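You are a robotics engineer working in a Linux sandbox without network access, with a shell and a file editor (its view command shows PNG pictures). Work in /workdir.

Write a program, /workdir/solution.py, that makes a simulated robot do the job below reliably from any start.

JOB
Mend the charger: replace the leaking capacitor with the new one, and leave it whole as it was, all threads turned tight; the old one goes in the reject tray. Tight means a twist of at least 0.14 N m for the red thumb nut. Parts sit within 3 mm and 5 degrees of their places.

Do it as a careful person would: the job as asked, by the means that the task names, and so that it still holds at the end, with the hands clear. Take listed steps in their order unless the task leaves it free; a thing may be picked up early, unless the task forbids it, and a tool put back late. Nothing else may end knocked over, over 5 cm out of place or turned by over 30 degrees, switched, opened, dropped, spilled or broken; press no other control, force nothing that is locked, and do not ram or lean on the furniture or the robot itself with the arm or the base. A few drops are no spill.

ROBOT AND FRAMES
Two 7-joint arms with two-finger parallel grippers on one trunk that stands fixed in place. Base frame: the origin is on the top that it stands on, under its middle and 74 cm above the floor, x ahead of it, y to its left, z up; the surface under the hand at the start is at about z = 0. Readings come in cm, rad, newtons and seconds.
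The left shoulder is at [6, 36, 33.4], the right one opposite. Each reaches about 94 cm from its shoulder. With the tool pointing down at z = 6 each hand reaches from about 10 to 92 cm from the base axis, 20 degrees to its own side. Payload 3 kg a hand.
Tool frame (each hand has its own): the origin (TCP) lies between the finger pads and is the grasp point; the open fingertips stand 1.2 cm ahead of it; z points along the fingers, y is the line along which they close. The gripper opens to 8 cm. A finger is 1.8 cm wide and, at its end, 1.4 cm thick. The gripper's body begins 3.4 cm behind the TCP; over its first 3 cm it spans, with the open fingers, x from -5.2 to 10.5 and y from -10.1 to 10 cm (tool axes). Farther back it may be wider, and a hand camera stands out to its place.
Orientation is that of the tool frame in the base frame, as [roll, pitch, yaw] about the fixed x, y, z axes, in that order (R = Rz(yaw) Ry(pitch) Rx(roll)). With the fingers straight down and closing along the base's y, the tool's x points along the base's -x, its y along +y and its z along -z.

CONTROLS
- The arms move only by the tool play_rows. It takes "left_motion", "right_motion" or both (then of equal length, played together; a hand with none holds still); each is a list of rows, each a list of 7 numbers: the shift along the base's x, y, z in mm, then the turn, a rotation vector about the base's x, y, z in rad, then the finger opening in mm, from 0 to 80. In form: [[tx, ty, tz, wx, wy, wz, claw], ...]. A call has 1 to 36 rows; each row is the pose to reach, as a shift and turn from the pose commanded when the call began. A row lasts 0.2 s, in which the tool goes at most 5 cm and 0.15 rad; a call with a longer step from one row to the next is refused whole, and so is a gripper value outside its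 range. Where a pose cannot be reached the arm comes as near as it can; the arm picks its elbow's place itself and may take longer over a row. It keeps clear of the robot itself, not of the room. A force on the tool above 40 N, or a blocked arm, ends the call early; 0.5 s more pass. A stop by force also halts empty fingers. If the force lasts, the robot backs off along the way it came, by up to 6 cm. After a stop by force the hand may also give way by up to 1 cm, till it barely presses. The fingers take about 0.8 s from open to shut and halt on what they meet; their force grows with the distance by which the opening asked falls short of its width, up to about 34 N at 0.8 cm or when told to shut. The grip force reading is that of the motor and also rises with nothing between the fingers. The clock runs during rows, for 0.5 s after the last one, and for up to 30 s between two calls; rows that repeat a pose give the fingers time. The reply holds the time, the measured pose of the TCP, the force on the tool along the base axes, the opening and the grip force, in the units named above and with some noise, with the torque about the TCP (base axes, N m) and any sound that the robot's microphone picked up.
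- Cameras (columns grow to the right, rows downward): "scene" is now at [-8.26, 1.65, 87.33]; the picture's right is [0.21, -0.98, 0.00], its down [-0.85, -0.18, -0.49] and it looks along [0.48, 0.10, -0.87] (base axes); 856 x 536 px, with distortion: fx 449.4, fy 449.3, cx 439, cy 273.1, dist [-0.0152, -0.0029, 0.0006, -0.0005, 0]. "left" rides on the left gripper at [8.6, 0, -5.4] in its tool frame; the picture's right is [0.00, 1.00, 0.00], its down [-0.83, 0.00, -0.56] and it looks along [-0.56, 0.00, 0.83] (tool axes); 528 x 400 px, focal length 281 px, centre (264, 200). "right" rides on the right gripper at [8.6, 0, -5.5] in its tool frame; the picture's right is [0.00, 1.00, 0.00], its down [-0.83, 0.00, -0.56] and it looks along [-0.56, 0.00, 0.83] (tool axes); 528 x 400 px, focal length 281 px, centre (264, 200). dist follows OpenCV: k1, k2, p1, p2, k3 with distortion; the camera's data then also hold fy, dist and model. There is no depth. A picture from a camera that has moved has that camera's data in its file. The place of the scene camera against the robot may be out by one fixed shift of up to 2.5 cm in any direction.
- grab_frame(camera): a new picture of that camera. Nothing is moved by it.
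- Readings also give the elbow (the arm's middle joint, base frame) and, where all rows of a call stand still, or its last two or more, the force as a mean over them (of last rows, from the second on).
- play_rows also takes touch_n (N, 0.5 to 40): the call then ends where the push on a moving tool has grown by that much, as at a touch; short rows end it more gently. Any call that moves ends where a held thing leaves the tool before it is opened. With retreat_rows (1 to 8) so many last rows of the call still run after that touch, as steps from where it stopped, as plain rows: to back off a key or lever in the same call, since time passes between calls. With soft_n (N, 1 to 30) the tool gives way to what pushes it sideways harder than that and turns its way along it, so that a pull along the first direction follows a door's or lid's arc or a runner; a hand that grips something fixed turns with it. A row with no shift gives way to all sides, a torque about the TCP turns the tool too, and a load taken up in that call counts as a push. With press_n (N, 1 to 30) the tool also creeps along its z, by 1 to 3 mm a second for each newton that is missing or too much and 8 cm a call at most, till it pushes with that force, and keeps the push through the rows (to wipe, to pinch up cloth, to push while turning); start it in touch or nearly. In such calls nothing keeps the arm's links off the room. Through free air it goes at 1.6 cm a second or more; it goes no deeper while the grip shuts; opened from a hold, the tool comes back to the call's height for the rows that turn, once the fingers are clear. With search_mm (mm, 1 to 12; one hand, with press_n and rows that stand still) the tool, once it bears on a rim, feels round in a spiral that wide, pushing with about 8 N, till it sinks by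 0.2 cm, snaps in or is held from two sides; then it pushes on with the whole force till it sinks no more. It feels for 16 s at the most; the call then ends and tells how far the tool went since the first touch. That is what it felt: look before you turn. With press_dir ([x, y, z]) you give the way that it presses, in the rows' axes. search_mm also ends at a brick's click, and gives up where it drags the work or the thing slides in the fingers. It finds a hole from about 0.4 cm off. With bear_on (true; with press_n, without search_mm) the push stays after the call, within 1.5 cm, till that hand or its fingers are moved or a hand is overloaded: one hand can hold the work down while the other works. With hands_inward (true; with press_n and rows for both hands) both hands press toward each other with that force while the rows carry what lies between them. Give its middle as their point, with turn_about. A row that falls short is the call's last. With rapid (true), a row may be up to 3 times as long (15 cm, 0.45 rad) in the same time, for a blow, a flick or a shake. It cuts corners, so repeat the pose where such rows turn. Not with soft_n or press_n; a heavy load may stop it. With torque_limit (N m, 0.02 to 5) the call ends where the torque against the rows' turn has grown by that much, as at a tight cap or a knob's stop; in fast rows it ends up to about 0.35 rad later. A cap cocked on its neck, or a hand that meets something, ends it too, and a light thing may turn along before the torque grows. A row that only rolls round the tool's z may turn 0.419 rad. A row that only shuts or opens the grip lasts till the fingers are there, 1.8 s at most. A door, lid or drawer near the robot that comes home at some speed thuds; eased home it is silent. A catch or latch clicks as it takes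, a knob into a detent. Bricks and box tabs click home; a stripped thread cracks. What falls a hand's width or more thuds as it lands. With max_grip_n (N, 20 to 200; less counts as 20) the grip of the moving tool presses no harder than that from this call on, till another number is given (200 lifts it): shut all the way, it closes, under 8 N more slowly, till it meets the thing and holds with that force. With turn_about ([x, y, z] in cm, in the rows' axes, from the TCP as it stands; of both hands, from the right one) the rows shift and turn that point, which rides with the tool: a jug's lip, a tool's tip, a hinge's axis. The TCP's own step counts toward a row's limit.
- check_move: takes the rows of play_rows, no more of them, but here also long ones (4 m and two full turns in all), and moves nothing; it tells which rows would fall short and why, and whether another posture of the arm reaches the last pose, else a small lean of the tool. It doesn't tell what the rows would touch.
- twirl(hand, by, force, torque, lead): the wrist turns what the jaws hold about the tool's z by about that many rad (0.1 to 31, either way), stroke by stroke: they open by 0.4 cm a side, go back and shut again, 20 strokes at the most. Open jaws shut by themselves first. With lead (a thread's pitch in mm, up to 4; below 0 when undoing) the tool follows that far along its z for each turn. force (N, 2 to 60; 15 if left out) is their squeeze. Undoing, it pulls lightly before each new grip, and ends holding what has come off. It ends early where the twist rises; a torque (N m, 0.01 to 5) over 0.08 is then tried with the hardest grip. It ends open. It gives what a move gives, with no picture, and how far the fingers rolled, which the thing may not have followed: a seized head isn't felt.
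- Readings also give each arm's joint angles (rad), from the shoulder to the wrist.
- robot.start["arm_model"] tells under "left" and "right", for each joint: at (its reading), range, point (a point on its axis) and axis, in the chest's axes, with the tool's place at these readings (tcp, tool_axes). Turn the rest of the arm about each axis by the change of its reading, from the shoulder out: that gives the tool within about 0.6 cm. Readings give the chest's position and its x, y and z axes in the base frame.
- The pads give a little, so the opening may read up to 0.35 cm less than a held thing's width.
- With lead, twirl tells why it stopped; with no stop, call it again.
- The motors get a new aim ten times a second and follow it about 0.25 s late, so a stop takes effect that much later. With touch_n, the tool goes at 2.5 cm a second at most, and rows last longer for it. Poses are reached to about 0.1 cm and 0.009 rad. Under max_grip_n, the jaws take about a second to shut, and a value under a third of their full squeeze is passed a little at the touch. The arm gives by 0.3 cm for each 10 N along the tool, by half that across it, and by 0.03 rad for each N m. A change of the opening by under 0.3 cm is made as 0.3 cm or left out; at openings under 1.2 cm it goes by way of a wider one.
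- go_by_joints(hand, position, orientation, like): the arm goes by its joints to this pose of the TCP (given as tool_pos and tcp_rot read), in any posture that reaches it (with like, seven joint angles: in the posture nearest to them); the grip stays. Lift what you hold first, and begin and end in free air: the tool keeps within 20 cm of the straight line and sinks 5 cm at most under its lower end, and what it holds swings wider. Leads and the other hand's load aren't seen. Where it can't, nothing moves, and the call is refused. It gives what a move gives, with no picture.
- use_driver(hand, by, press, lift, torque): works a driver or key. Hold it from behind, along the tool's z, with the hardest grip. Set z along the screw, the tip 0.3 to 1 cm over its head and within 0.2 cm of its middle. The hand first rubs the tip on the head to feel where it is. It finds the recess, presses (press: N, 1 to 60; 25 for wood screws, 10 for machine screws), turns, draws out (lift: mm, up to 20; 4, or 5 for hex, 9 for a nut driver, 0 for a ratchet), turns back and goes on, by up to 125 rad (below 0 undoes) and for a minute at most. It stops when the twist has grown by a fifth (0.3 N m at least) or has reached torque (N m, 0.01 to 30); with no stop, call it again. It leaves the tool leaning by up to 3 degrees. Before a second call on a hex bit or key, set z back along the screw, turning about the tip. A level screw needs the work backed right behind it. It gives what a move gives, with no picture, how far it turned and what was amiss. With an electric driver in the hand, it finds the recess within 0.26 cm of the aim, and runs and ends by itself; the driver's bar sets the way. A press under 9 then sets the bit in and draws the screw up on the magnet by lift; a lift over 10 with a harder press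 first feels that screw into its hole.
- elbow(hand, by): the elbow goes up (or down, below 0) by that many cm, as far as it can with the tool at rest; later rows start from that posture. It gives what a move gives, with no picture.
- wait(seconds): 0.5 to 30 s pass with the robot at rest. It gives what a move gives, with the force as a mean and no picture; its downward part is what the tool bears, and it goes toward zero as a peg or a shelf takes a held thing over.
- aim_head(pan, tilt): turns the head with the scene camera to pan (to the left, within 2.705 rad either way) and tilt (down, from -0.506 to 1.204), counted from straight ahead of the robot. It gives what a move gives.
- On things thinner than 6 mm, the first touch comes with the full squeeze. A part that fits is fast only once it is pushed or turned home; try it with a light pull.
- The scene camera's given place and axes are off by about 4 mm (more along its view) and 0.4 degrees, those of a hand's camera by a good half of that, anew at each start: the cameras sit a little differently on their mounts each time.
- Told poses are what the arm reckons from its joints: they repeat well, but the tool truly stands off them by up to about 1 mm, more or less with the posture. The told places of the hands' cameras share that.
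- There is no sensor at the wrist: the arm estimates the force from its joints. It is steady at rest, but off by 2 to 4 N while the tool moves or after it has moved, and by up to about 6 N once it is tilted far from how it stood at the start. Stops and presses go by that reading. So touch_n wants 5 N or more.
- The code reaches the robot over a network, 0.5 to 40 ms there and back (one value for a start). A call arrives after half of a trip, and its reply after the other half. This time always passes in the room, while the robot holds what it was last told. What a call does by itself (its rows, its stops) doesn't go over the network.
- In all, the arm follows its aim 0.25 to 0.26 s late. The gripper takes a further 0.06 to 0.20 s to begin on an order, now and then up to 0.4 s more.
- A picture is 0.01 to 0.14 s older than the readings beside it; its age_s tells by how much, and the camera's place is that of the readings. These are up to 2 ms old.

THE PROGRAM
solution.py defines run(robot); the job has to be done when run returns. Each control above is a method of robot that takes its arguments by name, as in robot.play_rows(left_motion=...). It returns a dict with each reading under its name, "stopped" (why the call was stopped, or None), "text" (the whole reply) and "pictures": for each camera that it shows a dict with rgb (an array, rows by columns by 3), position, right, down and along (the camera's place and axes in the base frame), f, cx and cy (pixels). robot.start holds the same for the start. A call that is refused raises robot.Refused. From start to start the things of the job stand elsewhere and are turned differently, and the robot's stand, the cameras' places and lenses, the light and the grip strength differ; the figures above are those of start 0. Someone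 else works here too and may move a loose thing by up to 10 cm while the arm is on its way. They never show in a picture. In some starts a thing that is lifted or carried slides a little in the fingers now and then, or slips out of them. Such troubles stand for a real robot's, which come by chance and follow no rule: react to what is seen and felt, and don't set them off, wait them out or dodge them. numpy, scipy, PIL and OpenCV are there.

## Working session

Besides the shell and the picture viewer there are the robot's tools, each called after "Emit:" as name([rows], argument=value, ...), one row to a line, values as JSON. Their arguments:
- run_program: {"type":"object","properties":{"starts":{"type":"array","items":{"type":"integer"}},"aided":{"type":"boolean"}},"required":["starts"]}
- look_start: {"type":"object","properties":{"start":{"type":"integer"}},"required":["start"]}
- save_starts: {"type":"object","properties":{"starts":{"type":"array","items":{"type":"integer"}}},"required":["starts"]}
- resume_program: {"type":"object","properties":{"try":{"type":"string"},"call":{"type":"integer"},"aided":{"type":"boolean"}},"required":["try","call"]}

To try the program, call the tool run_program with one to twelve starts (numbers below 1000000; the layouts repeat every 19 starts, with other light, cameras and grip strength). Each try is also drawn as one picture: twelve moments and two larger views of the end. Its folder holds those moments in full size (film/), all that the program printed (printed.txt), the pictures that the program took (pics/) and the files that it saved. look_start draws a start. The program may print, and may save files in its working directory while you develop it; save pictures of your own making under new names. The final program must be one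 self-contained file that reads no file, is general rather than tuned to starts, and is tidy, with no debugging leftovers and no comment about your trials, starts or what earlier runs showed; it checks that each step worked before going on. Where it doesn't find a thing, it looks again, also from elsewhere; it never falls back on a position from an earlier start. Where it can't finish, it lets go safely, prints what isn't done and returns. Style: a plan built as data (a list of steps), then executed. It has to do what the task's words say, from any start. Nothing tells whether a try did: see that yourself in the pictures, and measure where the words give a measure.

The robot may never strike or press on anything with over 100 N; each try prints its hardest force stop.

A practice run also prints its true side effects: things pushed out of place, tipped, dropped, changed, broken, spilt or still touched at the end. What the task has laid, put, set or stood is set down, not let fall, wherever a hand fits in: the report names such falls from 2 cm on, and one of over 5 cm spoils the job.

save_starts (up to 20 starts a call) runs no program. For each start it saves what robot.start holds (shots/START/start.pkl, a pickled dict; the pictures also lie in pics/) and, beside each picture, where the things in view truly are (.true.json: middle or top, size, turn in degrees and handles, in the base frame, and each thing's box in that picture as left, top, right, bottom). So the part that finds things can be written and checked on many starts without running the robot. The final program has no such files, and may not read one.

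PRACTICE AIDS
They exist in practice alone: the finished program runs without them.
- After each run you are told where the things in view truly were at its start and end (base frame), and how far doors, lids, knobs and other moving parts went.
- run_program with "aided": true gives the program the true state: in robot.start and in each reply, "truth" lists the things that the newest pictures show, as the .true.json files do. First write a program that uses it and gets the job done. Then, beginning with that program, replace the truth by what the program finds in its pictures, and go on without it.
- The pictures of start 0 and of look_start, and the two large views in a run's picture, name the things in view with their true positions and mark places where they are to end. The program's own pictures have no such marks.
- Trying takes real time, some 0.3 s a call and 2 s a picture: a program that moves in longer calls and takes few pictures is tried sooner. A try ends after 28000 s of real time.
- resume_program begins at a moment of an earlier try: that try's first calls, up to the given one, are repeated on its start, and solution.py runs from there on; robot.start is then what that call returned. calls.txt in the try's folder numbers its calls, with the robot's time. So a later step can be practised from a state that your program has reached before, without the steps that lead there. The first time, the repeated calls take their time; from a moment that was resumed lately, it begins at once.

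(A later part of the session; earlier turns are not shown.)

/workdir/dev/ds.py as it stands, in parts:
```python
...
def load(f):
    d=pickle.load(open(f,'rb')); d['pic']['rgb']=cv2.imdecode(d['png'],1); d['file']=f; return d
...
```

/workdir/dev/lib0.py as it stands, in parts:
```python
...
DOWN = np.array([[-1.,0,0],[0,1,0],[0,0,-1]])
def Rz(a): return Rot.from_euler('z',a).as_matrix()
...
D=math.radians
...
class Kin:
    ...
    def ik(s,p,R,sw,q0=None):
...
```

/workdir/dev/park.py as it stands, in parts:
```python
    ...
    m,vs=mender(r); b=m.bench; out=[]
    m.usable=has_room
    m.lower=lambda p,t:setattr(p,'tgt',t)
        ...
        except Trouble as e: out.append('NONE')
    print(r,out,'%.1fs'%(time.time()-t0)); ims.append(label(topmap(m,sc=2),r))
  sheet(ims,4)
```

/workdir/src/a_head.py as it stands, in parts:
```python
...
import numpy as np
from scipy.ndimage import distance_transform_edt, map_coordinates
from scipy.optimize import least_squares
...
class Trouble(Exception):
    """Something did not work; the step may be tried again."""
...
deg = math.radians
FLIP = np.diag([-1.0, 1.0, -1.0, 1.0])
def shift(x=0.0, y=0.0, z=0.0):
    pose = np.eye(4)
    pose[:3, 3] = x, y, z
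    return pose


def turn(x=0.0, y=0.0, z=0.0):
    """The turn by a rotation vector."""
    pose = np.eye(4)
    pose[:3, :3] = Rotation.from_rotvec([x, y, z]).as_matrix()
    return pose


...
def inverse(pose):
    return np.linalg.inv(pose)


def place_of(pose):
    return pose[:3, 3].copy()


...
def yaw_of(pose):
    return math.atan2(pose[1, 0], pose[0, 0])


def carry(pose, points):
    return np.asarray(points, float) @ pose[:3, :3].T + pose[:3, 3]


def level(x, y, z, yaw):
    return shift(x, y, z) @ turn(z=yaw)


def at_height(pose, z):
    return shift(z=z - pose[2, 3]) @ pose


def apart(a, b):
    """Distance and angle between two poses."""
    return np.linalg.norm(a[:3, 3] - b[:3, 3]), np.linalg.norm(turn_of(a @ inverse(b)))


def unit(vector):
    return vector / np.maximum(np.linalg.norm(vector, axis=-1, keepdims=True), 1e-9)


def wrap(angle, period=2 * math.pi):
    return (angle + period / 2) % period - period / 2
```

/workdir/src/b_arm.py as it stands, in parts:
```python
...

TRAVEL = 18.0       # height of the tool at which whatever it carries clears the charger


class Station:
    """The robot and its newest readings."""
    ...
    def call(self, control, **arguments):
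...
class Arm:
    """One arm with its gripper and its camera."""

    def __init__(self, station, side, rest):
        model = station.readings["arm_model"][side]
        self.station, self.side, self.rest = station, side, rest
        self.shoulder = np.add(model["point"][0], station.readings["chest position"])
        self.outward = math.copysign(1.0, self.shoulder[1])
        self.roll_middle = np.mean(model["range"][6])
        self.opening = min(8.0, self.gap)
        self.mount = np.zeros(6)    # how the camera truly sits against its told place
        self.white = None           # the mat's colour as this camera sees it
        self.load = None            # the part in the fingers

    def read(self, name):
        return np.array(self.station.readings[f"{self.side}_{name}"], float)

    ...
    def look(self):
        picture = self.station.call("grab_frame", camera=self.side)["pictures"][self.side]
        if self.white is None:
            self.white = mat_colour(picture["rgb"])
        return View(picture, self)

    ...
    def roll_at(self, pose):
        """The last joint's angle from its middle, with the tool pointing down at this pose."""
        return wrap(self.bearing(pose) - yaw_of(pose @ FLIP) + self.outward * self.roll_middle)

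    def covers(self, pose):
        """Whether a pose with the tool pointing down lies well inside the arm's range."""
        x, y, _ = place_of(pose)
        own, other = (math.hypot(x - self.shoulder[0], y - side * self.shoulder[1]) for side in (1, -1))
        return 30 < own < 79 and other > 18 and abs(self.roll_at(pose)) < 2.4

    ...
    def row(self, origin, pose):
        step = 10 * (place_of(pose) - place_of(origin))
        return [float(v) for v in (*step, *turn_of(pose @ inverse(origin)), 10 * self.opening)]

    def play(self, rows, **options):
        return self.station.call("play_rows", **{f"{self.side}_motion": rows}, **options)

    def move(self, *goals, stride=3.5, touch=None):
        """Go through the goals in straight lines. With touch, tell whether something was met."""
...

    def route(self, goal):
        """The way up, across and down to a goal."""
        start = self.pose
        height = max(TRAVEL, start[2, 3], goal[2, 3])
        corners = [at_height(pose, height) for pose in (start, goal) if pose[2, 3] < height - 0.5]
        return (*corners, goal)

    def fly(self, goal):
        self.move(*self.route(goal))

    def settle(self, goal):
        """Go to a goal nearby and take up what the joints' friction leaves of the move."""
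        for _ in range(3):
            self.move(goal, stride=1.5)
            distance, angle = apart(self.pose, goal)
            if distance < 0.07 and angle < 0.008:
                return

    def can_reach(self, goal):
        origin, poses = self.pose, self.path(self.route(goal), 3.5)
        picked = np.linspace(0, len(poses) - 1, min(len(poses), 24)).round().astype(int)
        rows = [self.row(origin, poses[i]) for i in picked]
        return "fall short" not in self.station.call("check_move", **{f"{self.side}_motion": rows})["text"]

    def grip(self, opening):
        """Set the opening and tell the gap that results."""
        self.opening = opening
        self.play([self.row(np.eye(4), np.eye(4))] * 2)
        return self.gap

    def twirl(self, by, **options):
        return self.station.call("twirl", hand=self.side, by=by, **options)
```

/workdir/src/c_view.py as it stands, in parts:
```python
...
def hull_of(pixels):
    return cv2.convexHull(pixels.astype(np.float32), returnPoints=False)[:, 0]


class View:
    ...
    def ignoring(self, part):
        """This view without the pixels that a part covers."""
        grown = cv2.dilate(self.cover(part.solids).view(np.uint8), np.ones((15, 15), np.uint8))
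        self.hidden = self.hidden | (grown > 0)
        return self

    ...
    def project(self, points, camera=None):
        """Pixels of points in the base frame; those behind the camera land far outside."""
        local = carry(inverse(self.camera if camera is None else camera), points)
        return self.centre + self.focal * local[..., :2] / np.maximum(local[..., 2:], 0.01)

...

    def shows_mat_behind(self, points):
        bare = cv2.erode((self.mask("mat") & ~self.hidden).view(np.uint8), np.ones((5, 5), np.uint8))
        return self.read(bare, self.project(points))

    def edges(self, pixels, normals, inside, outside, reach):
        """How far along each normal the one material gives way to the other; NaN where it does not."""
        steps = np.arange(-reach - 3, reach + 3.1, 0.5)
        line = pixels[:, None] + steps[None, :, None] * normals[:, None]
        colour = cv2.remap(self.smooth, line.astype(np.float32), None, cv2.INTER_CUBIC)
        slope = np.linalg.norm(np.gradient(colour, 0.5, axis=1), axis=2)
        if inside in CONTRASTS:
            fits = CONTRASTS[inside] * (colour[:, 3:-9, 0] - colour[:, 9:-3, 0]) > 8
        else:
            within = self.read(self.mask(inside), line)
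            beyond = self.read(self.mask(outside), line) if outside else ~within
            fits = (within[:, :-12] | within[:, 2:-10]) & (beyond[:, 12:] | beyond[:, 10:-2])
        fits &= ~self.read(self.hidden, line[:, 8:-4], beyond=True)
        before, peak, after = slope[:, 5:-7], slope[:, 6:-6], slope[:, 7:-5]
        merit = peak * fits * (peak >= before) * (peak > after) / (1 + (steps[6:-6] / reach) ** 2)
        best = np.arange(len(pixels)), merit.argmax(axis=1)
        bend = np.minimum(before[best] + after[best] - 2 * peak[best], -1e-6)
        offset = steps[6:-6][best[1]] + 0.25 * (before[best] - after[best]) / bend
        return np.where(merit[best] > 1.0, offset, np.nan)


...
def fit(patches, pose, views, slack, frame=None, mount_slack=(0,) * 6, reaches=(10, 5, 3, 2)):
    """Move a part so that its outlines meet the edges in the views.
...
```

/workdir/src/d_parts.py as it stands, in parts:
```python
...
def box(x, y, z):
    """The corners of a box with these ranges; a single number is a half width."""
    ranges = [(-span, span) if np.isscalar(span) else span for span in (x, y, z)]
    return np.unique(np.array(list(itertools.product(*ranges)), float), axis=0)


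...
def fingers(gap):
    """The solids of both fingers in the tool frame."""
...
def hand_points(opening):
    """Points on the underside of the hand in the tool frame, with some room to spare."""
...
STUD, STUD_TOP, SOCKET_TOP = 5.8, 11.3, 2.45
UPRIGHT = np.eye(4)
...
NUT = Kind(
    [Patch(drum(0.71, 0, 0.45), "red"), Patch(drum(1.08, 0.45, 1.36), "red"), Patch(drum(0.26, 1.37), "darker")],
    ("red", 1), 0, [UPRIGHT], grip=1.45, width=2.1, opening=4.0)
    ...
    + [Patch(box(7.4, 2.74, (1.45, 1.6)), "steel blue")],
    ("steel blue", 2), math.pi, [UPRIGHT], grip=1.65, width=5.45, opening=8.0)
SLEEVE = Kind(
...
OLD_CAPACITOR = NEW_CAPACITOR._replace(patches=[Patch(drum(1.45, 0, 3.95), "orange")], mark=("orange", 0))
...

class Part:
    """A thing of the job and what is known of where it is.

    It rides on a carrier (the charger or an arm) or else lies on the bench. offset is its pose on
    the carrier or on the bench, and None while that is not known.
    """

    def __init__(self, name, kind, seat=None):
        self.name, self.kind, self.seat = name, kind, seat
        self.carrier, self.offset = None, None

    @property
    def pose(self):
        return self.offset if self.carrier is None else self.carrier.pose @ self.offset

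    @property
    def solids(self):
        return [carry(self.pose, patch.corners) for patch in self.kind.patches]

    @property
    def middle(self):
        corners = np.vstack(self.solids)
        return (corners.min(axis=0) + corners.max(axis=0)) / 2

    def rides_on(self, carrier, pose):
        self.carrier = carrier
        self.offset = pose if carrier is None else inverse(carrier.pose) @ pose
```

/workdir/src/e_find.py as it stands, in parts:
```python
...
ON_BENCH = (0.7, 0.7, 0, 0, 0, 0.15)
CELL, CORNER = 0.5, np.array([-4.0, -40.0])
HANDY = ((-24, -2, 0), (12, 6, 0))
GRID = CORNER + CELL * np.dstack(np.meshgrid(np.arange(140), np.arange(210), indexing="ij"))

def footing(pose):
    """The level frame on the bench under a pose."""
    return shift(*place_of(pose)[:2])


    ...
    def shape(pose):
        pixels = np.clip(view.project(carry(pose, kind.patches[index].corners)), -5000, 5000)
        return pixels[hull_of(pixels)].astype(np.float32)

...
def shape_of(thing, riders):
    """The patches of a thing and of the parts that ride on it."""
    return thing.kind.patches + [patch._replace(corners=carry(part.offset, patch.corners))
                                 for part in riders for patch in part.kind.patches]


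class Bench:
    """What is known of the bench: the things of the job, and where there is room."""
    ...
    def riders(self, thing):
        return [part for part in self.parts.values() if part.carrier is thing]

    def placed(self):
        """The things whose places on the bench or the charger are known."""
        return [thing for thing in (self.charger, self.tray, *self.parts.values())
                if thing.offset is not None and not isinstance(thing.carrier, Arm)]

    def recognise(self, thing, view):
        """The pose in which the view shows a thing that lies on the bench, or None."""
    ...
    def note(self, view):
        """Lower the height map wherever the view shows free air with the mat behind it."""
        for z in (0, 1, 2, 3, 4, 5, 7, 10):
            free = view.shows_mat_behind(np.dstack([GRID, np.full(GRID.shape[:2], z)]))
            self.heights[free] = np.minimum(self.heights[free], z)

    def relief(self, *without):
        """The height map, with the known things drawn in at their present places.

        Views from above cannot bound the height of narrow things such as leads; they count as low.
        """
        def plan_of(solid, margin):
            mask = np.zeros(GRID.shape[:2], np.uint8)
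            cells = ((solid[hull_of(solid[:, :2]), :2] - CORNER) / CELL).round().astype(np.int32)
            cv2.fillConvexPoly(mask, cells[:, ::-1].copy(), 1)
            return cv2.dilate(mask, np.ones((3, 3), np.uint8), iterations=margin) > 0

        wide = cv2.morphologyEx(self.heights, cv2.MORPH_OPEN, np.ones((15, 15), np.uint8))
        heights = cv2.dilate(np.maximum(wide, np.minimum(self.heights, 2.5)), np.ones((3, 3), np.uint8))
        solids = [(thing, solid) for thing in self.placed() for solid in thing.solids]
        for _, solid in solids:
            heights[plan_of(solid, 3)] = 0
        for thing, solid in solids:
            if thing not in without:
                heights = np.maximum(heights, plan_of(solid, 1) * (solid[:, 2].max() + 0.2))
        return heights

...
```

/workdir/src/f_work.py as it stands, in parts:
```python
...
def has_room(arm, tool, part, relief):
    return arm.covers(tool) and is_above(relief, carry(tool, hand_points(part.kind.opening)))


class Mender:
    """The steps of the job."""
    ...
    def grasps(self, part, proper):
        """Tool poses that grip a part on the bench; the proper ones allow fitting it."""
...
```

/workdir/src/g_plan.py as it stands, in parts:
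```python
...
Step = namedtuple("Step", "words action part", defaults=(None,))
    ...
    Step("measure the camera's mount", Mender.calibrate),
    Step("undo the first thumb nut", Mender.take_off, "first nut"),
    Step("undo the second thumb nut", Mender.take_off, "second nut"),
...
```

View /tmp/m.png

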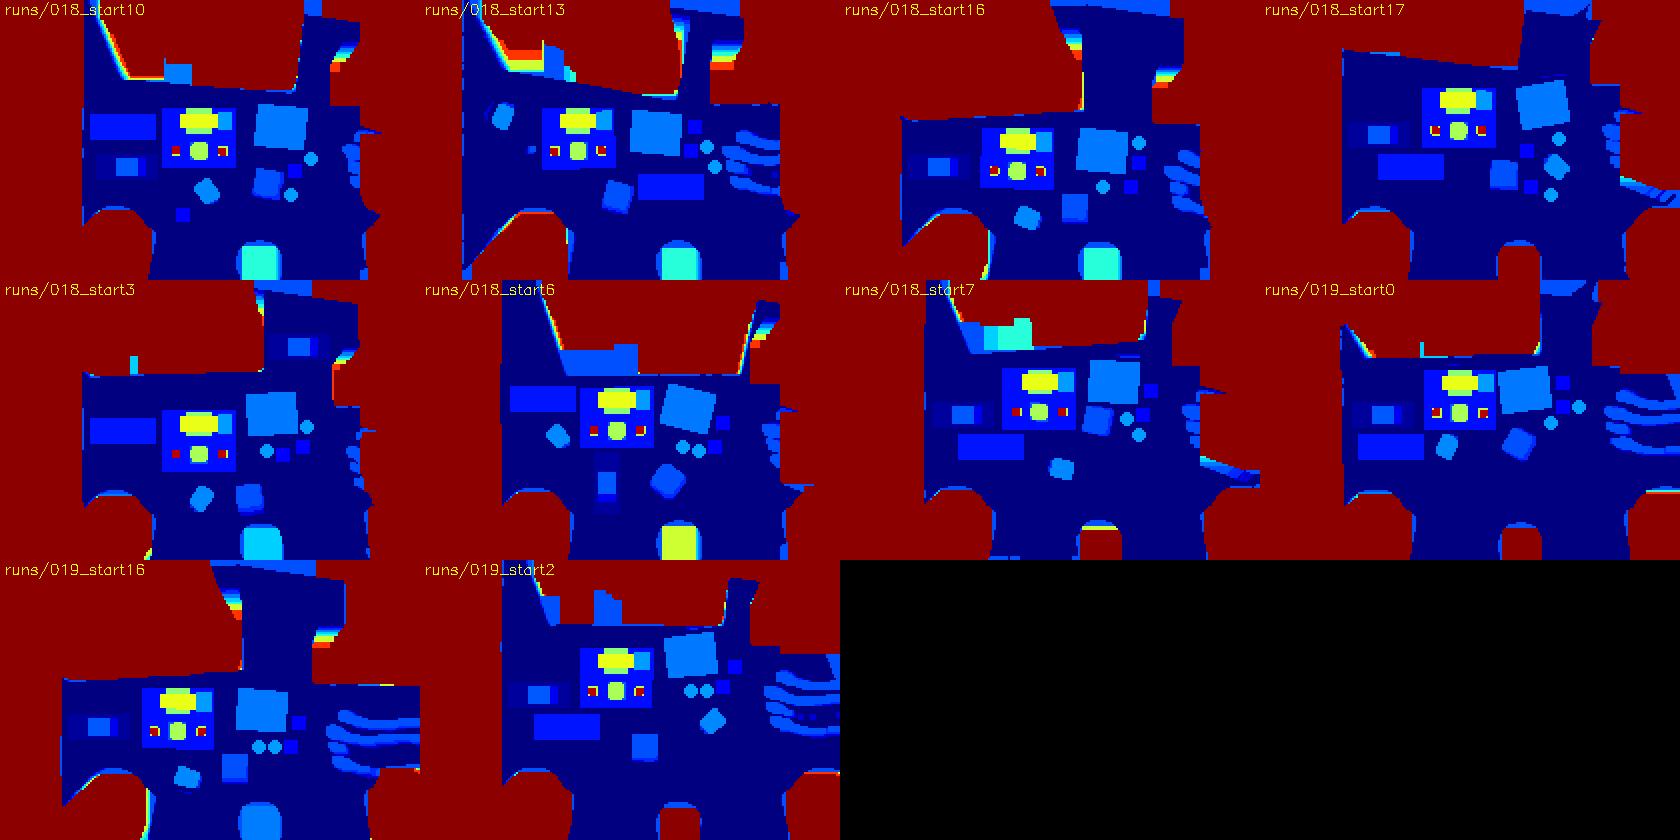

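```bash
cd /workdir
cat > /tmp/t2.py <<'EOF'
exec(open('/workdir/dev/lib0.py').read())
import pickle
st=pickle.load(open('/workdir/shots/0/start.pkl','rb'))
for h,p,yaw,q0 in (('left',(30,62,24),45,[-0.1,-0.6,-0.75,2.78,-0.5,0.9,0.35]),('left',(36,58,25),45,[-0.1,-0.6,-0.75,2.78,-0.5,0.9,0.35]),('right',(40,-30,30),30,[0.1,-0.5,0.1,2.5,0,1,-0.4]),('right',(44,-22,30),60,[0.1,-0.5,0.1,2.5,0,1,-0.4])):
  k=Kin(st,h)
  for sw in (0,15,25):
    q,c=k.ik(np.array(p,float),Rz(D(yaw))@DOWN,D(sw),q0=q0); print(h,p,sw,q.round(2),round(c,5))
print(k.rng.T)
EOF
python3 /tmp/t2.py; cat dev/e5.py; grep -n "left" runs/019_start2/calls.txt | head -5 | cut -c1-200; tail -5 runs/019_start0/printed.txt | cut -c1-400
```

```text
left (30, 62, 24) 0 [-0.83 -0.47 -0.    2.8  -0.    0.81 -0.04] 0.0
left (30, 62, 24) 15 [-0.36 -0.52 -0.5   2.79 -0.33  0.84  0.2 ] 0.0
left (30, 62, 24) 25 [-0.12 -0.61 -0.75  2.78 -0.52  0.91  0.35] 0.0
left (36, 58, 25) 0 [-0.63 -0.42 -0.    2.74 -0.    0.83  0.15] 0.0
left (36, 58, 25) 15 [-0.12 -0.48 -0.54  2.73 -0.32  0.86  0.39] 0.0
left (36, 58, 25) 25 [ 0.13 -0.58 -0.79  2.71 -0.51  0.93  0.54] 0.0
right (40, -30, 30) 0 [ 0.17 -0.61  0.    2.74  0.    1.01 -0.35] 0.0
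right (40, -30, 30) 15 [ 0.55 -0.65 -0.37  2.73 -0.25  1.04 -0.14] 0.0
right (40, -30, 30) 25 [ 0.77 -0.71 -0.57  2.72 -0.41  1.09 -0.01] 0.0
right (44, -22, 30) 0 [ 0.35 -0.4   0.    2.57  0.    0.97 -0.69] 0.0
right (44, -22, 30) 15 [ 0.91 -0.46 -0.54  2.56 -0.27  1.   -0.48] 0.0
right (44, -22, 30) 25 [ 1.18 -0.56 -0.78  2.55 -0.44  1.05 -0.34] 0.0
[[-2.862 -1.728 -2.862  0.105 -2.862 -0.576 -3.648]
 [ 2.862  1.728  2.862  3.037  2.862  3.124  2.077]]
def run(robot):
    b=Bot(robot); L,Rr='left','right'
    KL,KR=Kin(robot.start,L),Kin(robot.start,Rr)
    def J(h,t=''):
        q=b.last[h+'_joint angles']; print(t,h,q,'sw %.0f'%math.degrees((KL if h==L else KR).swivel((KL if h==L else KR).fk(np.array(q))[2])))
    p=np.array([42,-22,28.]); R=Rz(D(60))@DOWN
    b.move(Rr,[42,-12,30]); q,c=KR.ik(p,R,D(25)); b.joints(Rr,p,R,like=[float(x) for x in q]); print(q); J(Rr)
    c=np.array([25,-8.4,1.5]); u=np.array([math.cos(D(135)),math.sin(D(135)),0]); R=Rz(D(-45))@DOWN
    g=c+u*0.85+[0,0,0.2]
    b.move(L,[42,30,28]); b.move(L,g+[0,0,16],R,gap=50); b.grab(L); b.move(L,g,hold=2); b.grab(L); b.move(L,gap=0); b.rep(L); b.move(L,g+[0,0,18]); b.grab(L); J(L)
    H=np.array([40,0,28.]); RL=Rz(D(-90))@Ry(D(-45))@DOWN; RR=Rz(D(90))@Ry(D(-45))@DOWN
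    b.move(L,H,RL,hold=2); J(L); b.grab(L)
    G=H+RL[:,2]*0.2-RL[:,0]*2.6
    b.move(Rr,G-RR[:,2]*10,RR,gap=45); J(Rr); b.grab(Rr)
    b.move(Rr,G-RR[:,2]*4); b.grab(Rr)
    b.move(Rr,G,step=.5,check=False,hold=2); print(extra(b.last)); print(b.pose(Rr)[0]-G); b.sync(Rr); b.grab(Rr); b.grab(L)
    b.move(Rr,gap=0); b.rep(Rr); b.rep(L)
    b.move(L,gap=50); b.move(L,H-RL[:,2]*1.5+RL[:,0]*1,step=1); b.grab(L); print(truth(robot.grab_frame(camera=Rr),'new'))
    b.move(L,H-RL[:,2]*2+RL[:,0]*5,step=1); b.grab(L)
    b.move(L,[36,30,26],Rz(D(-30))@DOWN); J(L)
    b.move(L,[28,60,22],Rz(D(30))@DOWN); J(L)
    b.move(Rr,[30,0,20],Rz(D(90))@DOWN); J(Rr); print(truth(robot.grab_frame(camera=Rr),'new'))
    b.move(Rr,[24,15,14]);  b.move(Rr,[24,15,10]); b.move(Rr,[31,15,10],touch_n=25,step=.3); b.rep(Rr); b.move(Rr,[24,15,10]); print(truth(robot.grab_frame(camera=Rr),'charger'))
    self.move(*self.route(goal))
    ~~~~~~~~~^^^^^^^^^^^^^^^^^^^
  File "solution.py", line 198, in move
    raise Trouble(f"the {self.side} hand cannot reach {place_of(batch[-1]).round()}")
<run_path>.Trouble: the right hand cannot reach [36. 10. 18.]
```

```bash
cd /workdir && cat > /tmp/t3.py <<'EOF'
__name__='x'
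exec(open('/workdir/dev/park.py').read())
import json
for s in range(19):
    T={}
    for f in glob.glob(f'shots/{s}/pics/*.true.json')+glob.glob(f'shots/{s}/*.true.json'):
        j=json.load(open(f)); j=j if isinstance(j,list) else j.get('things',j)
        for t in j:
            if 'centre' in t: T[t['name']]=t
    C=T['charger']['centre'] if 'charger' in T else [26,15]
    m=Mender(Rb); b=m.bench; b.heights[:]=0
    b.charger.offset=level(C[0]-3.2,C[1],0,deg(90)); b.tray.offset=level(*T['reject tray']['centre'][:2],0,deg(T['reject tray']['yaw']))
    c=T['new capacitor']; p=b.parts['new capacitor']; p.offset=level(*c['centre'][:2],0,deg(c['yaw']+180))@p.kind.rests[0]
    out=[]
    for stage in (0,1):
        if stage:
            for q in b.riders(b.charger): q.carrier=q.offset=None
        r=b.relief(p); r[np.linalg.norm(GRID-[6,36],axis=2)<9]=30; r[np.linalg.norm(GRID,axis=2)<4.5]=30
        G=m.grasps(p,False)
        f=lambda a,gs:''.join('Y' if has_room(a,g,p,r) else ('c' if not a.covers(g) else '-') for g in gs)
        out.append('Lp:'+f(m.left,m.grasps(p,True))+' R:'+f(m.right,G[:2])+'|'+f(m.right,G[2:])+' L:'+f(m.left,G[:2]))
    print(s,C[:2],c['centre'][:2],c['yaw'],'  '.join(out))
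EOF
python3 /tmp/t3.py
```

```text
0 [36.0, 15.0] [24.1, 18.1] 151.0 Lp:c R:c-|-c---c-- L:cc  Lp:c R:cY|Yc-YYc-- L:cc
1 [26.0, 15.0] [12.3, 9.3] 173.0 Lp:c R:Y-|Yc---c-- L:cc  Lp:c R:Y-|YcY--cYY L:cc
2 [36.0, 15.0] [25.0, -8.4] 135.0 Lp:Y R:cY|YcYYYcYY L:YY  Lp:Y R:cY|YcYYYcYY L:YY
3 [26.0, 15.0] [12.1, 14.3] -30.0 Lp:c R:-c|--cc--cY L:cc  Lp:c R:-c|-YccYYcY L:cc
4 [26, 15] [15.2, -2.1] 16.0 Lp:Y R:YY|YY-Y---Y L:YY  Lp:Y R:YY|YY-YYY-Y L:YY
5 [26.0, 15.0] [12.5, -9.7] 101.0 Lp:Y R:cc|cccccccc L:YY  Lp:Y R:cc|cccccccc L:YY
6 [31.0, 15.0] [26.6, 30.3] 42.0 Lp:c R:--|Y--YY--- L:cc  Lp:c R:YY|YYYYY--Y L:cc
7 [36.0, 15.0] [18.4, 9.8] 77.0 Lp:c R:--|cYYYcYY- L:cc  Lp:c R:YY|cYYYcYYY L:cc
8 [31.0, 20.0] [11.7, 13.9] -145.0 Lp:c R:YY|YYYYYYYY L:cc  Lp:c R:YY|YYYYYYYY L:cc
9 [36.0, 25.0] [20.3, 21.4] 86.0 Lp:c R:c-|c---c--- L:cc  Lp:c R:cY|cYYYcYYY L:cc
10 [31.0, 15.0] [17.9, 13.3] 37.0 Lp:c R:--|--Y---Y- L:cc  Lp:c R:-Y|-YY--YY- L:cc
11 [36.0, 15.0] [11.5, 0.7] 174.0 Lp:- R:-Y|-cYY-cYY L:-Y  Lp:- R:-Y|-cYY-cYY L:-Y
12 [36.0, 20.0] [23.8, 24.5] -41.0 Lp:c R:-c|--cc--c- L:cc  Lp:c R:Yc|Y-ccY-cY L:cc
13 [31.0, 25.0] [36.6, 43.4] -31.0 Lp:c R:cc|cccccccc L:cY  Lp:c R:cc|cccccccc L:cY
14 [36.0, 15.0] [17.6, -0.6] 77.0 Lp:Y R:cY|cYYYcYYY L:Yc  Lp:Y R:cY|cYYYcYYY L:Yc
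15 [36.0, 15.0] [22.9, 23.0] 166.0 Lp:c R:Y-|Yc--Yc-- L:cc  Lp:c R:Y-|Yc--YcYY L:cc
16 [26.0, 20.0] [11.3, 17.3] -106.0 Lp:c R:--|---c---c L:cc  Lp:c R:YY|-YYcYYYc L:cc
17 [36.0, 15.0] [24.1, -9.1] 48.0 Lp:Y R:YY|cYYYcYYY L:Yc  Lp:Y R:YY|cYYYcYYY L:Yc
18 [36.0, 20.0] [28.3, -4.9] 101.0 Lp:Y R:c-|cc-YccYY L:-c  Lp:Y R:c-|cc-YccYY L:-c
```

```bash
cd /workdir && python3 - <<'EOF'
p='src/e_find.py'; s=open(p).read()
s=s.replace("HANDY = ((-24, -2, 0), (12, 6, 0))\n","")
i=s.index('    def relief(')
s=s[:i]+'''    def relief(self, without=None):
        """The height map, with the known things drawn in at their present places.

        Views from above cannot bound the height of narrow things such as leads; they count as low.
        """
        wide = cv2.morphologyEx(self.heights, cv2.MORPH_OPEN, np.ones((15, 15), np.uint8))
        heights = cv2.dilate(np.maximum(wide, np.minimum(self.heights, 2.5)), np.ones((3, 3), np.uint8))
        solids = [(thing, solid) for thing in self.placed() for solid in thing.solids]
        for _, solid in solids:
            heights[cells_under(solid, margin=3)] = 0
        return piled_up(heights, [solid for thing, solid in solids if thing is not without])


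def cells_under(solid, margin):
    mask = np.zeros(GRID.shape[:2], np.uint8)
    cells = ((solid[hull_of(solid[:, :2]), :2] - CORNER) / CELL).round().astype(np.int32)
    cv2.fillConvexPoly(mask, cells[:, ::-1].copy(), 1)
    return cv2.dilate(mask, np.ones((3, 3), np.uint8), iterations=margin) > 0


def piled_up(relief, solids):
    for solid in solids:
        relief = np.maximum(relief, cells_under(solid, margin=1) * (solid[:, 2].max() + 0.2))
    return relief


def is_above(relief, points):
    """Whether all the points lie clear of a height map."""
    cells = ((points[:, :2] - CORNER) / CELL).round().astype(int)
    if (cells < 0).any() or (cells >= relief.shape).any():
        return False
    return bool((relief[tuple(cells.T)] <= np.maximum(points[:, 2], 0)).all())
'''
open(p,'w').write(s)

p='src/c_view.py'; s=open(p).read()
i=s.index('    def shows_mat_behind'); j=s.index('    def edges')
s=s[:i]+'''    def bare_mat(self):
        """The pixels that lie well within a wide stretch of mat."""
        mask = cv2.erode((self.mask("mat") & ~self.hidden).view(np.uint8), np.ones((5, 5), np.uint8))
        _, labels, stats, _ = cv2.connectedComponentsWithStats(mask)
        return (mask > 0) & (stats[labels, cv2.CC_STAT_AREA] > 2500)

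'''+s[j:]
open(p,'w').write(s)
p='src/e_find.py'; s=open(p).read()
s=s.replace('''        for z in (0, 1, 2, 3, 4, 5, 7, 10):
            free = view.shows_mat_behind(np.dstack([GRID, np.full(GRID.shape[:2], z)]))
''','''        bare = view.bare_mat()
        for z in (0, 1, 2, 3, 4, 5, 7, 10):
            free = view.read(bare, view.project(np.dstack([GRID, np.full(GRID.shape[:2], z)])))
''')
open(p,'w').write(s)

p='src/d_parts.py'; s=open(p).read()
s=s.replace('''        self.carrier, self.offset = None, None

    @property
    def pose''','''        self.carrier, self.offset = None, None
        self.parking = None     # the pose on the bench that is kept free for it

    @property
    def pose''')
s=s.replace('''        return [carry(self.pose, patch.corners) for patch in self.kind.patches]
''','''        return solids_of(self.kind, self.pose)
''')
s=s.replace('''class Part:
''','''def solids_of(kind, pose):
    return [carry(pose, patch.corners) for patch in kind.patches]


def is_lying(pose):
    return abs(pose[2, 2]) < 0.5


class Part:
''')
s=s.replace("grip=1.65, width=5.45, opening=8.0","grip=1.65, width=5.45, opening=7.2")
open(p,'w').write(s)

p='src/a_head.py'; s=open(p).read()
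s=s.replace("distance_transform_edt, ","")
open(p,'w').write(s)

p='src/b_arm.py'; s=open(p).read()
s=s.replace('''TRAVEL = 18.0       # height of the tool at which whatever it carries clears the charger
''','''TRAVEL = 18.0       # height of the tool at which whatever it carries clears the charger
NEAREST = 30.0      # how near to its own shoulder a hand works well
''')
s=s.replace('''    def __init__(self, station, side, rest):''','''    def __init__(self, station, side, travel, rest, posture):''')
s=s.replace('''        self.station, self.side, self.rest = station, side, rest
''','''        self.station, self.side, self.travel = station, side, travel
        self.rest, self.posture = rest, posture
''')
s=s.replace("30 < own < 79 and other > 18 and abs(self.roll_at(pose)) < 2.4","NEAREST < own < 79 and other > 18 and abs(self.roll_at(pose)) < 2.5")
s=s.replace('''        return self.station.call("play_rows", **{f"{self.side}_motion": rows}, **options)
''','''        reply = self.station.call("play_rows", **{f"{self.side}_motion": rows}, **options)
        if self.has_lost_load():
            raise Trouble(f"the {self.load.name} slipped out of the fingers")
        return reply

    def has_lost_load(self):
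        return self.load is not None and self.gap < self.load.kind.width - 0.5
''')
i=s.index('    def route'); j=s.index('    def settle')
s=s[:i]+'''    def route(self, goal):
        """The way up, across and down to a goal, bending round the arm's own shoulder."""
        start, height = self.pose, max(self.travel, goal[2, 3])
        ends = [[at_height(pose, height)] if pose[2, 3] < height - 0.5 else [] for pose in (start, goal)]
        line = np.linspace(place_of(start), place_of(goal), 30)[:, :2] - self.shoulder[:2]
        x, y = line[np.linalg.norm(line, axis=1).argmin()]
        bend = []
        if math.hypot(x, y) < min(NEAREST, *np.linalg.norm(line[[0, -1]], axis=1)) - 1:
            bend = [level(*self.shoulder[:2], height, math.atan2(y, x)) @ shift(NEAREST + 3) @ FLIP]
        return (*ends[0], *bend, *ends[1], goal)

    def fly(self, goal):
        self.move(*self.route(goal))

    def retire(self):
        """Go to the place of rest, and take a posture there that leaves room for the other arm."""
        self.fly(self.rest)
        self.station.call("go_by_joints", hand=self.side, position=place_of(self.rest).tolist(), like=self.posture,
                          orientation=Rotation.from_matrix(self.rest[:3, :3]).as_euler("xyz").tolist())

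'''+s[j:]
open(p,'w').write(s)
EOF
cat > src/f_work.py <<'EOF'


# ---------------------------------------------------------------- the work

def camera_at(x, y, z, yaw, tilt=0.0):
    """The tool pose that brings the camera to a place, looking ahead along the yaw."""
    return level(x, y, z, yaw) @ turn(y=tilt) @ FLIP @ shift(-8.6, 0, 5.45)


def raised(pose, by):
    return shift(z=by) @ pose


AHEAD = deg(90)     # the right hand's handiest yaw
LOOKOUTS = [camera_at(x, y, z, deg(yaw), deg(tilt)) for x, y, z, yaw, tilt in (
    (26, -6, 40, 90, 25), (30, 17, 35, 90, 5), (38, 12, 35, 180, 10),
    (36, -10, 35, 180, 10), (34, 26, 33, 150, 10), (16, 12, 36, 30, 15), (40, 0, 38, 90, 20))]
CALIBRATION = ((225, 8, 23.5), (180, 7, 26), (135, 9, 23.5), (45, 7, 26), (5, 8, 23.5), (90, 11, 23.5))
HAND_OVER = level(38, 0, 28, -AHEAD) @ turn(y=deg(-45)) @ FLIP
IN_HAND = (0.5, 0.2, 0.5, 0.01, 0.15, 0.01)
TOUCH = 7.0         # N
LEAD = 1.0          # mm a turn
TIGHT = 0.2         # N m


def grasps(kind, pose):
    """Tool poses that grip a part on the bench, the one that allows fitting it first."""
    if is_lying(pose):
        yaw = math.atan2(pose[1, 2], pose[0, 2])
        spots = [level(*carry(pose, [0, 0, z])[:2], max(pose[2, 3] + 0.2, 1.45), yaw) for z in (0.7, kind.grip / 2)]
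        poses = [spots[0]] + [spots[1] @ turn(z=deg(angle)) for angle in (0, 180, 15, -15, 165, -165)]
    elif kind.period:
        poses = [pose @ level(0, 0, kind.grip, angle) for angle in (0, math.pi)]
    else:
        poses = [level(*carry(pose, [0, 0, kind.grip]), AHEAD + deg(angle)) for angle in (0, 30, -30, 60, -60, 90, -90)]
    return [pose @ FLIP for pose in poses]


def has_room(arm, tool, kind, relief):
    return arm.covers(tool) and is_above(relief, carry(tool, hand_points(kind.opening)))


def room_for(kind, pose):
    """The solids of a part on the bench, and the strip of mat where the fingers go round it."""
    strip = carry(grasps(kind, pose)[0], box(1.2, kind.opening / 2 + 2.5, (0, 0)))
    return solids_of(kind, pose) + [strip * [1, 1, 0]]


class Mender:
    """The steps of the job."""

    def __init__(self, robot):
        station = Station(robot)
        self.left = Arm(station, "left", 28.0, level(32, 60, 24, deg(45)) @ FLIP, [0, -0.6, -0.8, 2.75, -0.5, 0.9, 0.4])
        self.right = Arm(station, "right", TRAVEL, level(44, -22, 30, deg(60)) @ FLIP, [0.35, -0.4, 0, 2.6, 0, 1, -0.7])
        self.bench = Bench()

    # ------------------------------------------------------------ looking

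    def make_way_for(self, arm):
        """Send the other arm to its rest."""
        other = self.left if arm is self.right else self.right
        if apart(other.pose, other.rest)[0] > 3:
            other.retire()

    def look_from(self, arm, pose):
        self.make_way_for(arm)
        arm.fly(pose)
        view = arm.look()
        if arm.load:
            view.ignoring(arm.load)
        self.bench.note(view)
        return view

    def search(self, thing):
        """Look over the whole bench for a thing."""
        for lookout in LOOKOUTS:
            if self.right.can_reach(lookout):
                thing.offset = self.bench.recognise(thing, self.look_from(self.right, lookout))
                if thing.offset is not None:
                    return
        raise Trouble(f"the {thing.name} is nowhere to be seen")

    def close_view(self, thing, attempt):
        """A view of a thing from nearly above, from another side at each attempt."""
        x, y, _ = thing.middle
        back = 3.0 + np.linalg.norm(np.vstack(thing.solids)[:, :2] - [x, y], axis=1).max()
        aside = 7.0 if self.right.load and self.right.load.name in ("guard", "board") else 0.0
        for arm, angle in itertools.product((self.right, self.left), np.roll([0, 45, -45, 90, -90], -attempt)):
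            yaw = deg(angle) + (AHEAD if arm is self.right else 0.0)
            pose = level(x, y, 0, yaw) @ camera_at(-back, aside, TRAVEL + 5.5, 0)
            if arm.covers(pose):
                return self.look_from(arm, pose)
        raise Trouble(f"the {thing.name} is out of reach")

    def find(self, thing):
        """Measure from close by where a thing lies, searching for it if it has gone."""
        for attempt in range(4):
            if thing.offset is None:
                self.search(thing)
            expected = thing.middle
            thing.offset = self.bench.recognise(thing, self.close_view(thing, attempt // 2))
            if thing.offset is not None and np.linalg.norm(thing.middle - expected) < 2.0:
                return
        raise Trouble(f"the {thing.name} was not seen clearly")

    def gauge(self, part, slack=IN_HAND, watcher=None):
        """Measure how a part sits in the fingers."""
        arm = part.carrier
        found = fit(part.kind.patches, part.pose, [(watcher or arm).look()], slack, arm.pose, reaches=(14, 8, 4, 2))
        if found.support < 0.45:
            raise Trouble(f"the {part.name} was not seen in the fingers")
        part.rides_on(arm, found.pose)

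    # ------------------------------------------------------------ picking and placing

    def close_on(self, arm, part, grasp):
        """Bring the open fingers round a part along their own axis, and shut them on it."""
        if arm.move(grasp @ shift(z=-0.3), stride=0.6, touch=TOUCH + 2):
            raise Trouble(f"the fingers met something on their way to the {part.name}")
        arm.settle(grasp)
        if not -0.3 < arm.grip(part.kind.width - 0.9) - part.kind.width < 0.8:
            arm.grip(part.kind.opening)
            raise Trouble(f"the fingers missed the {part.name}")

    def take(self, arm, part):
        part.rides_on(arm, part.pose)
        arm.load = part

    def release(self, part, carrier):
        """Let go of a part, which then rides on the carrier, and draw the hand back."""
        arm = part.carrier
        part.rides_on(carrier, part.pose)
        arm.load = None
        arm.grip(part.kind.opening)
        arm.move(arm.pose @ shift(z=-3.0), stride=1.5)

    def usable(self, arm, tool, kind, relief):
        """Whether the arm can bring its hand to this pose with nothing in the way."""
        if not has_room(arm, tool, kind, relief):
            return False
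        self.make_way_for(arm)
        return arm.can_reach(tool)

    def taker(self, pose):
        """The hand that fetches a part: what lies on its side has to be passed over."""
        return self.left if is_lying(pose) else self.right

    def pick_up(self, arm, part, grasp):
        """Lift a part off the bench, after a last look that it is still there."""
        arm.grip(part.kind.opening)
        arm.fly(raised(grasp, part.middle[2] + 2.5))
        expected, part.offset = part.pose, self.bench.recognise(part, arm.look())
        if part.offset is None or np.greater(apart(part.pose, expected), (1.0, 0.2)).any():
            raise Trouble(f"the {part.name} is not where it was")
        self.close_on(arm, part, part.pose @ inverse(expected) @ grasp)
        found = fit(part.kind.patches, part.pose, [arm.look()], ON_BENCH, footing(part.pose), reaches=(20, 10, 5, 2))
        if found.support > 0.45:
            part.offset = found.pose
        self.take(arm, part)
        arm.move(at_height(arm.pose, TRAVEL))

    def lower(self, part, target):
        """Bring a held part down on what lies under the target pose."""
        arm = part.carrier
        arm.fly(at_height(target @ inverse(part.offset), TRAVEL))
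        self.gauge(part)
        goal = target @ inverse(part.offset)
        arm.move(raised(goal, 4.0))
        if arm.move(raised(goal, 0.7), stride=0.6, touch=TOUCH + 2):
            raise Trouble(f"something lies where the {part.name} was to go")
        if not arm.move(raised(goal, -0.8), stride=0.15, touch=TOUCH):
            raise Trouble(f"the {part.name} met nothing to stand on")

    def free_places(self, part, rest):
        """Poses on the bare mat from which a part can be fetched, the handiest first."""
        kind, relief = part.kind, self.bench.relief(without=part)
        for other in self.bench.parts.values():
            for pose in (other.parking, other.offset if other.carrier is None else None):
                if other is not part and pose is not None:
                    relief = piled_up(relief, room_for(other.kind, pose))
        x, y = np.abs(np.vstack(solids_of(kind, rest))[:, :2]).max(axis=0) + 1.2
        area = np.array([(a, b, 0) for a in np.linspace(-x, x, int(3 * x)) for b in np.linspace(-y, y, int(3 * y))])
        if part.parking is not None:
            near = place_of(part.parking)
        else:
            near = carry(self.bench.charger.pose, [12, 6, 0] if x > 5 else [-24, 0, 0])
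        handiest = 0.0 if is_lying(rest) else AHEAD
        turns = np.radians((0, 30, -30, 60, -60, 90, -90) if kind.period or is_lying(rest) else (0,))
        spots = [(*spot, angle) for spot in GRID[::2, ::2][relief[::2, ::2] == 0] for angle in turns]
        for a, b, angle in sorted(spots, key=lambda spot: math.dist(spot[:2], near[:2]) + 6 * abs(spot[2])):
            place = level(a, b, 0, handiest + angle)
            if (math.hypot(a, b) > 17 and is_above(relief, carry(place, area))
                    and has_room(self.taker(rest), grasps(kind, place @ rest)[0], kind, relief)):
                yield place @ rest

    def set_down(self, part, rest=UPRIGHT):
        """Put a held part on a free place of the mat."""
        arm, relief = part.carrier, self.bench.relief()
        if not part.kind.period and not is_lying(rest):
            part.offset = part.offset @ turn(z=-yaw_of(FLIP @ part.offset))
        for place in self.free_places(part, rest):
            if self.usable(arm, place @ inverse(part.offset), part.kind, relief):
                self.lower(part, place)
                self.release(part, None)
                part.offset = shift(*(place_of(part.pose) - place_of(place))[:2]) @ place
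                return
        raise Trouble(f"there is no room for the {part.name}")

    def fetch(self, part):
        """Get a part from the bench into the right hand, held as it is needed for fitting."""
        for _ in range(3):
            self.find(part)
            taker, relief = self.taker(part.pose), self.bench.relief(without=part)
            options = grasps(part.kind, part.pose)
            for grasp in options[:1] if part.kind.period or is_lying(part.pose) else options:
                if self.usable(taker, grasp, part.kind, relief):
                    self.pick_up(taker, part, grasp)
                    if taker is self.left:
                        self.pass_over(part)
                    return
            self.bring_within_reach(part, options, relief)
        raise Trouble(f"the {part.name} cannot be taken the right way")

    def bring_within_reach(self, part, options, relief):
        """Move a part, with whichever hand and grasp serve, to where it can be gripped properly."""
        rest = part.kind.rests[-1 if is_lying(part.pose) else 0]
        for grasp, arm in itertools.product(options[1:], (self.right, self.left)):
            if self.usable(arm, grasp, part.kind, relief):
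                self.pick_up(arm, part, grasp)
                self.set_down(part, rest)
                return
        raise Trouble(f"neither hand can get at the {part.name}")

    def pass_over(self, part):
        """Give a part that the left hand holds crosswise to the right hand, top first."""
        left, right = self.left, self.right
        left.fly(HAND_OVER)
        self.gauge(part, (0.5, 0.2, 0.5, 0.3, 0.1, 0.02))
        along = -part.pose[:3, 2]
        across = unit(np.cross(along, left.pose[:3, 2]))
        grasp = part.pose @ shift(z=part.kind.grip)
        grasp[:3, :3] = np.array([np.cross(across, along), across, along]).T
        grasp = grasp @ turn(z=deg(25))
        right.grip(part.kind.opening)
        right.move(grasp @ shift(z=-10), grasp @ shift(z=-3))
        self.close_on(right, part, grasp)
        self.take(right, part)
        left.load = None
        left.grip(part.kind.opening)
        left.move(left.pose @ shift(1.0, 0, -1.5), stride=1.0)
        self.gauge(part, (0.3, 0.3, 0.3, 0.02, 0.02, 0.2), watcher=left)
        left.move(left.pose @ shift(4.0, 0, -4.0), stride=1.5)
        self.make_way_for(right)

    # ------------------------------------------------------------ steps

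    def survey(self):
        """Find the charger, the tray and the new capacitor, and see where the mat is bare."""
        views = [self.look_from(self.right, lookout) for lookout in LOOKOUTS[:4]]
        for thing in (self.bench.charger, self.bench.tray, self.bench.parts["new capacitor"]):
            for view in views:
                if thing.offset is None:
                    thing.offset = self.bench.recognise(thing, view)
            if thing.offset is None:
                self.search(thing)

    def calibrate(self):
        """Learn how the right camera sits on its mount, by viewing the charger from all round."""
        charger = self.bench.charger
        self.find(charger)
        x, y, _ = place_of(charger.pose)
        poses = [level(x, y, 0, deg(yaw)) @ camera_at(-back, 0, z, 0) for yaw, back, z in CALIBRATION]
        views = [self.look_from(self.right, pose) for pose in poses if self.right.covers(pose)]
        patches = shape_of(charger, self.bench.riders(charger))
        found = fit(patches, charger.pose, views, ON_BENCH, mount_slack=(0.3,) * 3 + (0.005,) * 3)
        if found.support < 0.7:
            raise Trouble("the views of the charger do not agree")
        charger.offset, self.right.mount = found.pose, found.mount

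    def share_out_the_mat(self):
        """Keep a place free for each part that will have to be put down, the large ones first."""
        for name in ("guard", "board", "new capacitor", "first nut", "second nut", "first sleeve", "second sleeve"):
            part = self.bench.parts[name]
            part.parking = next(self.free_places(part, part.kind.rests[0]), None)

    def seated_grasp(self, part):
        yaw = deg(-35) if part.kind is OLD_CAPACITOR else 0.0
        return part.pose @ level(0, 0, part.kind.grip, yaw) @ FLIP

    def unscrew(self, part, grasp):
        arm = self.right
        for _ in range(7):
            reply = arm.twirl(-31, lead=-LEAD)
            if "come off" in reply["text"]:
                return
            arm.settle(at_height(grasp, arm.pose[2, 3]))
        raise Trouble(f"the {part.name} does not come off")

    def detach(self, part):
        """Take a part off the charger, straight up."""
        arm = self.right
        self.find(self.bench.charger)
        grasp = self.seated_grasp(part)
        arm.grip(part.kind.opening)
        arm.fly(raised(grasp, 2.5))
        self.close_on(arm, part, grasp)
        self.take(arm, part)
        if part.kind is NUT:
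            self.unscrew(part, grasp)
        clear = arm.pose[2, 3] + (1.5 if part.kind is OLD_CAPACITOR else STUD_TOP + 0.5 - part.pose[2, 3])
        arm.move(at_height(grasp, clear), stride=0.4)
        arm.move(at_height(grasp, TRAVEL))

    def take_off(self, name):
        """Take a part off the charger and stand it on the mat."""
        part = self.bench.parts[name]
        if part.carrier is self.bench.charger:
            self.detach(part)
        if part.carrier is self.right:
            self.set_down(part)

    def discard(self, name):
        """Pull the old capacitor and lay it in the tray."""
        part, tray = self.bench.parts[name], self.bench.tray
        if part.carrier is self.bench.charger:
            self.detach(part)
        self.find(tray)
        relief = self.bench.relief(without=tray)
        part.offset = part.offset @ turn(z=-yaw_of(FLIP @ part.offset))
        yaws = sorted(np.arange(4) * math.pi / 2 + yaw_of(tray.pose), key=lambda yaw: abs(wrap(yaw - AHEAD)))
        for yaw, side in itertools.product(yaws, (1, -1)):
            target = level(*place_of(tray.pose)[:2], 1.15, yaw) @ shift(-1.5 * side) @ turn(y=deg(20) * side)
            if self.usable(self.right, target @ inverse(part.offset), part.kind, relief):
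                self.lower(part, target)
                self.release(part, tray)
                return
        raise Trouble("the hand does not fit over the tray")

    def line_up(self, part):
        """Bring a held part just over its studs or its socket, and tell the tool pose that seats it."""
        arm, charger = self.right, self.bench.charger
        self.find(charger)
        seat = charger.pose @ part.seat
        spin = -yaw_of(FLIP @ part.offset)
        if part.kind.period:
            spin -= wrap(spin, part.kind.period)
        part.offset = part.offset @ turn(z=spin)
        over = at_height(seat, ENTRY[part.name] + 1.0)
        arm.fly(over @ inverse(part.offset))
        self.gauge(part)
        arm.settle(raised(over, -0.6) @ inverse(part.offset))
        return seat @ inverse(part.offset)

    def slide_home(self, part):
        arm = self.right
        goal = self.line_up(part)
        arm.look()
        arm.move(raised(goal, -0.5), stride=0.15, touch=TOUCH + 3)
        return arm.pose[2, 3] - goal[2, 3]

    def put_back(self, name):
        """Put a part onto the studs."""
        part = self.bench.parts[name]
        if part.carrier is not self.right:
            self.fetch(part)
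        if self.slide_home(part) > 0.3:
            raise Trouble(f"the {name} does not go down")
        self.release(part, self.bench.charger)
        part.offset = part.seat

    def plug_in(self, name):
        """Push the new capacitor into the socket."""
        part, arm = self.bench.parts[name], self.right
        if part.carrier is not self.right:
            self.fetch(part)
        self.slide_home(part)
        arm.play([arm.row(np.eye(4), np.eye(4))] * 3, press_n=20, search_mm=3)
        self.release(part, self.bench.charger)
        part.offset = part.seat

    def screw_on(self, name):
        """Put a nut on its stud and turn it tight."""
        part, arm = self.bench.parts[name], self.right
        if part.carrier is not self.right:
            self.fetch(part)
        self.slide_home(part)
        part.rides_on(self.bench.charger, part.pose)
        arm.load = None
        arm.grip(part.kind.opening)
        grasp = at_height(self.bench.charger.pose @ part.seat @ FLIP, part.pose[2, 3] + part.kind.grip)
        for _ in range(5):
            arm.settle(grasp)
            reply = arm.twirl(31, lead=LEAD, torque=TIGHT)
            if "stopped" in reply["text"]:
                break
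            grasp = at_height(grasp, arm.pose[2, 3])
        part.offset = part.seat
        arm.grip(part.kind.opening)
        arm.move(raised(arm.pose, 3.0))

    def stand_back(self):
        """Take both hands away."""
        for arm in (self.right, self.left):
            arm.fly(arm.rest)


ENTRY = {"new capacitor": SOCKET_TOP + 0.7, "board": STUD_TOP, "first sleeve": STUD_TOP, "second sleeve": STUD_TOP,
         "guard": STUD_TOP - 1.45, "first nut": STUD_TOP, "second nut": STUD_TOP}
EOF
python3 - <<'EOF'
p='/workdir/src/g_plan.py'; s=open(p).read()
s=s.replace('''    Step("undo the first''','''    Step("choose where to put the parts down", Mender.share_out_the_mat),
    Step("undo the first''')
open(p,'w').write(s)
p='/workdir/dev/park.py'; s=open(p).read()
i=s.index("    m.usable="); j=s.index("    print(r,out")
s=s[:i]+'''    t0=time.time(); m.share_out_the_mat()
    for n,p in b.parts.items():
        if n=='old capacitor': continue
        out.append('NONE '+n if p.parking is None else '%s%d,%d,%d'%(n[0],*place_of(p.parking)[:2].round(),round(math.degrees(yaw_of(p.parking)))))
        if p.parking is not None and n!='new capacitor': p.carrier,p.offset=None,p.parking
'''+s[j:]
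open(p,'w').write(s)
EOF
python3 dev/park.py
```

```text
runs/018_start10 ['n22,-11,0', 'b35,33,90', 'f17,-8,90', 's21,4,90', 'g24,35,90', 'f9,15,90', 'NONE second nut'] 0.6s
runs/018_start13 ['n26,-6,0', 'b7,17,90', 'NONE first sleeve', 'NONE second sleeve', 'g20,2,90', 'f36,-4,90', 's20,-9,90'] 1.2s
runs/018_start16 ['n25,-13,0', 'b16,-6,90', 'f55,-3,90', 'NONE second sleeve', 'g24,38,30', 'f47,-2,90', 's49,-7,90'] 0.9s
runs/018_start17 ['n28,-9,0', 'b33,34,120', 'f29,-1,90', 's18,-2,90', 'g24,27,90', 'f17,-6,90', 's19,10,90'] 0.6s
runs/018_start3 ['n20,-14,0', 'b19,-3,90', 'NONE first sleeve', 'NONE second sleeve', 'g24,35,90', 'f30,-13,90', 's48,-9,90'] 1.0s
runs/018_start6 ['n25,-11,0', 'b35,34,90', 'f24,-3,90', 's25,1,90', 'g14,19,90', 'f21,-7,90', 's26,38,90'] 0.4s
runs/018_start7 ['n28,-9,0', 'b33,34,120', 'f23,-9,90', 's23,-1,90', 'g24,27,90', 'f36,-13,90', 's24,-5,90'] 0.3s
runs/019_start0 ['n30,-11,0', 'b35,35,90', 'f37,-15,90', 's25,-11,90', 'g24,32,90', 'f26,-7,90', 's40,-11,90'] 0.3s
runs/019_start16 ['n25,-13,0', 'b17,-6,90', 'NONE first sleeve', 'NONE second sleeve', 'g24,39,120', 'f49,-4,90', 's51,-9,90'] 1.1s
runs/019_start2 ['n30,-8,0', 'b33,34,120', 'f33,-17,90', 's23,-1,90', 'g24,28,90', 'f36,-13,90', 's31,1,90'] 0.3s
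```

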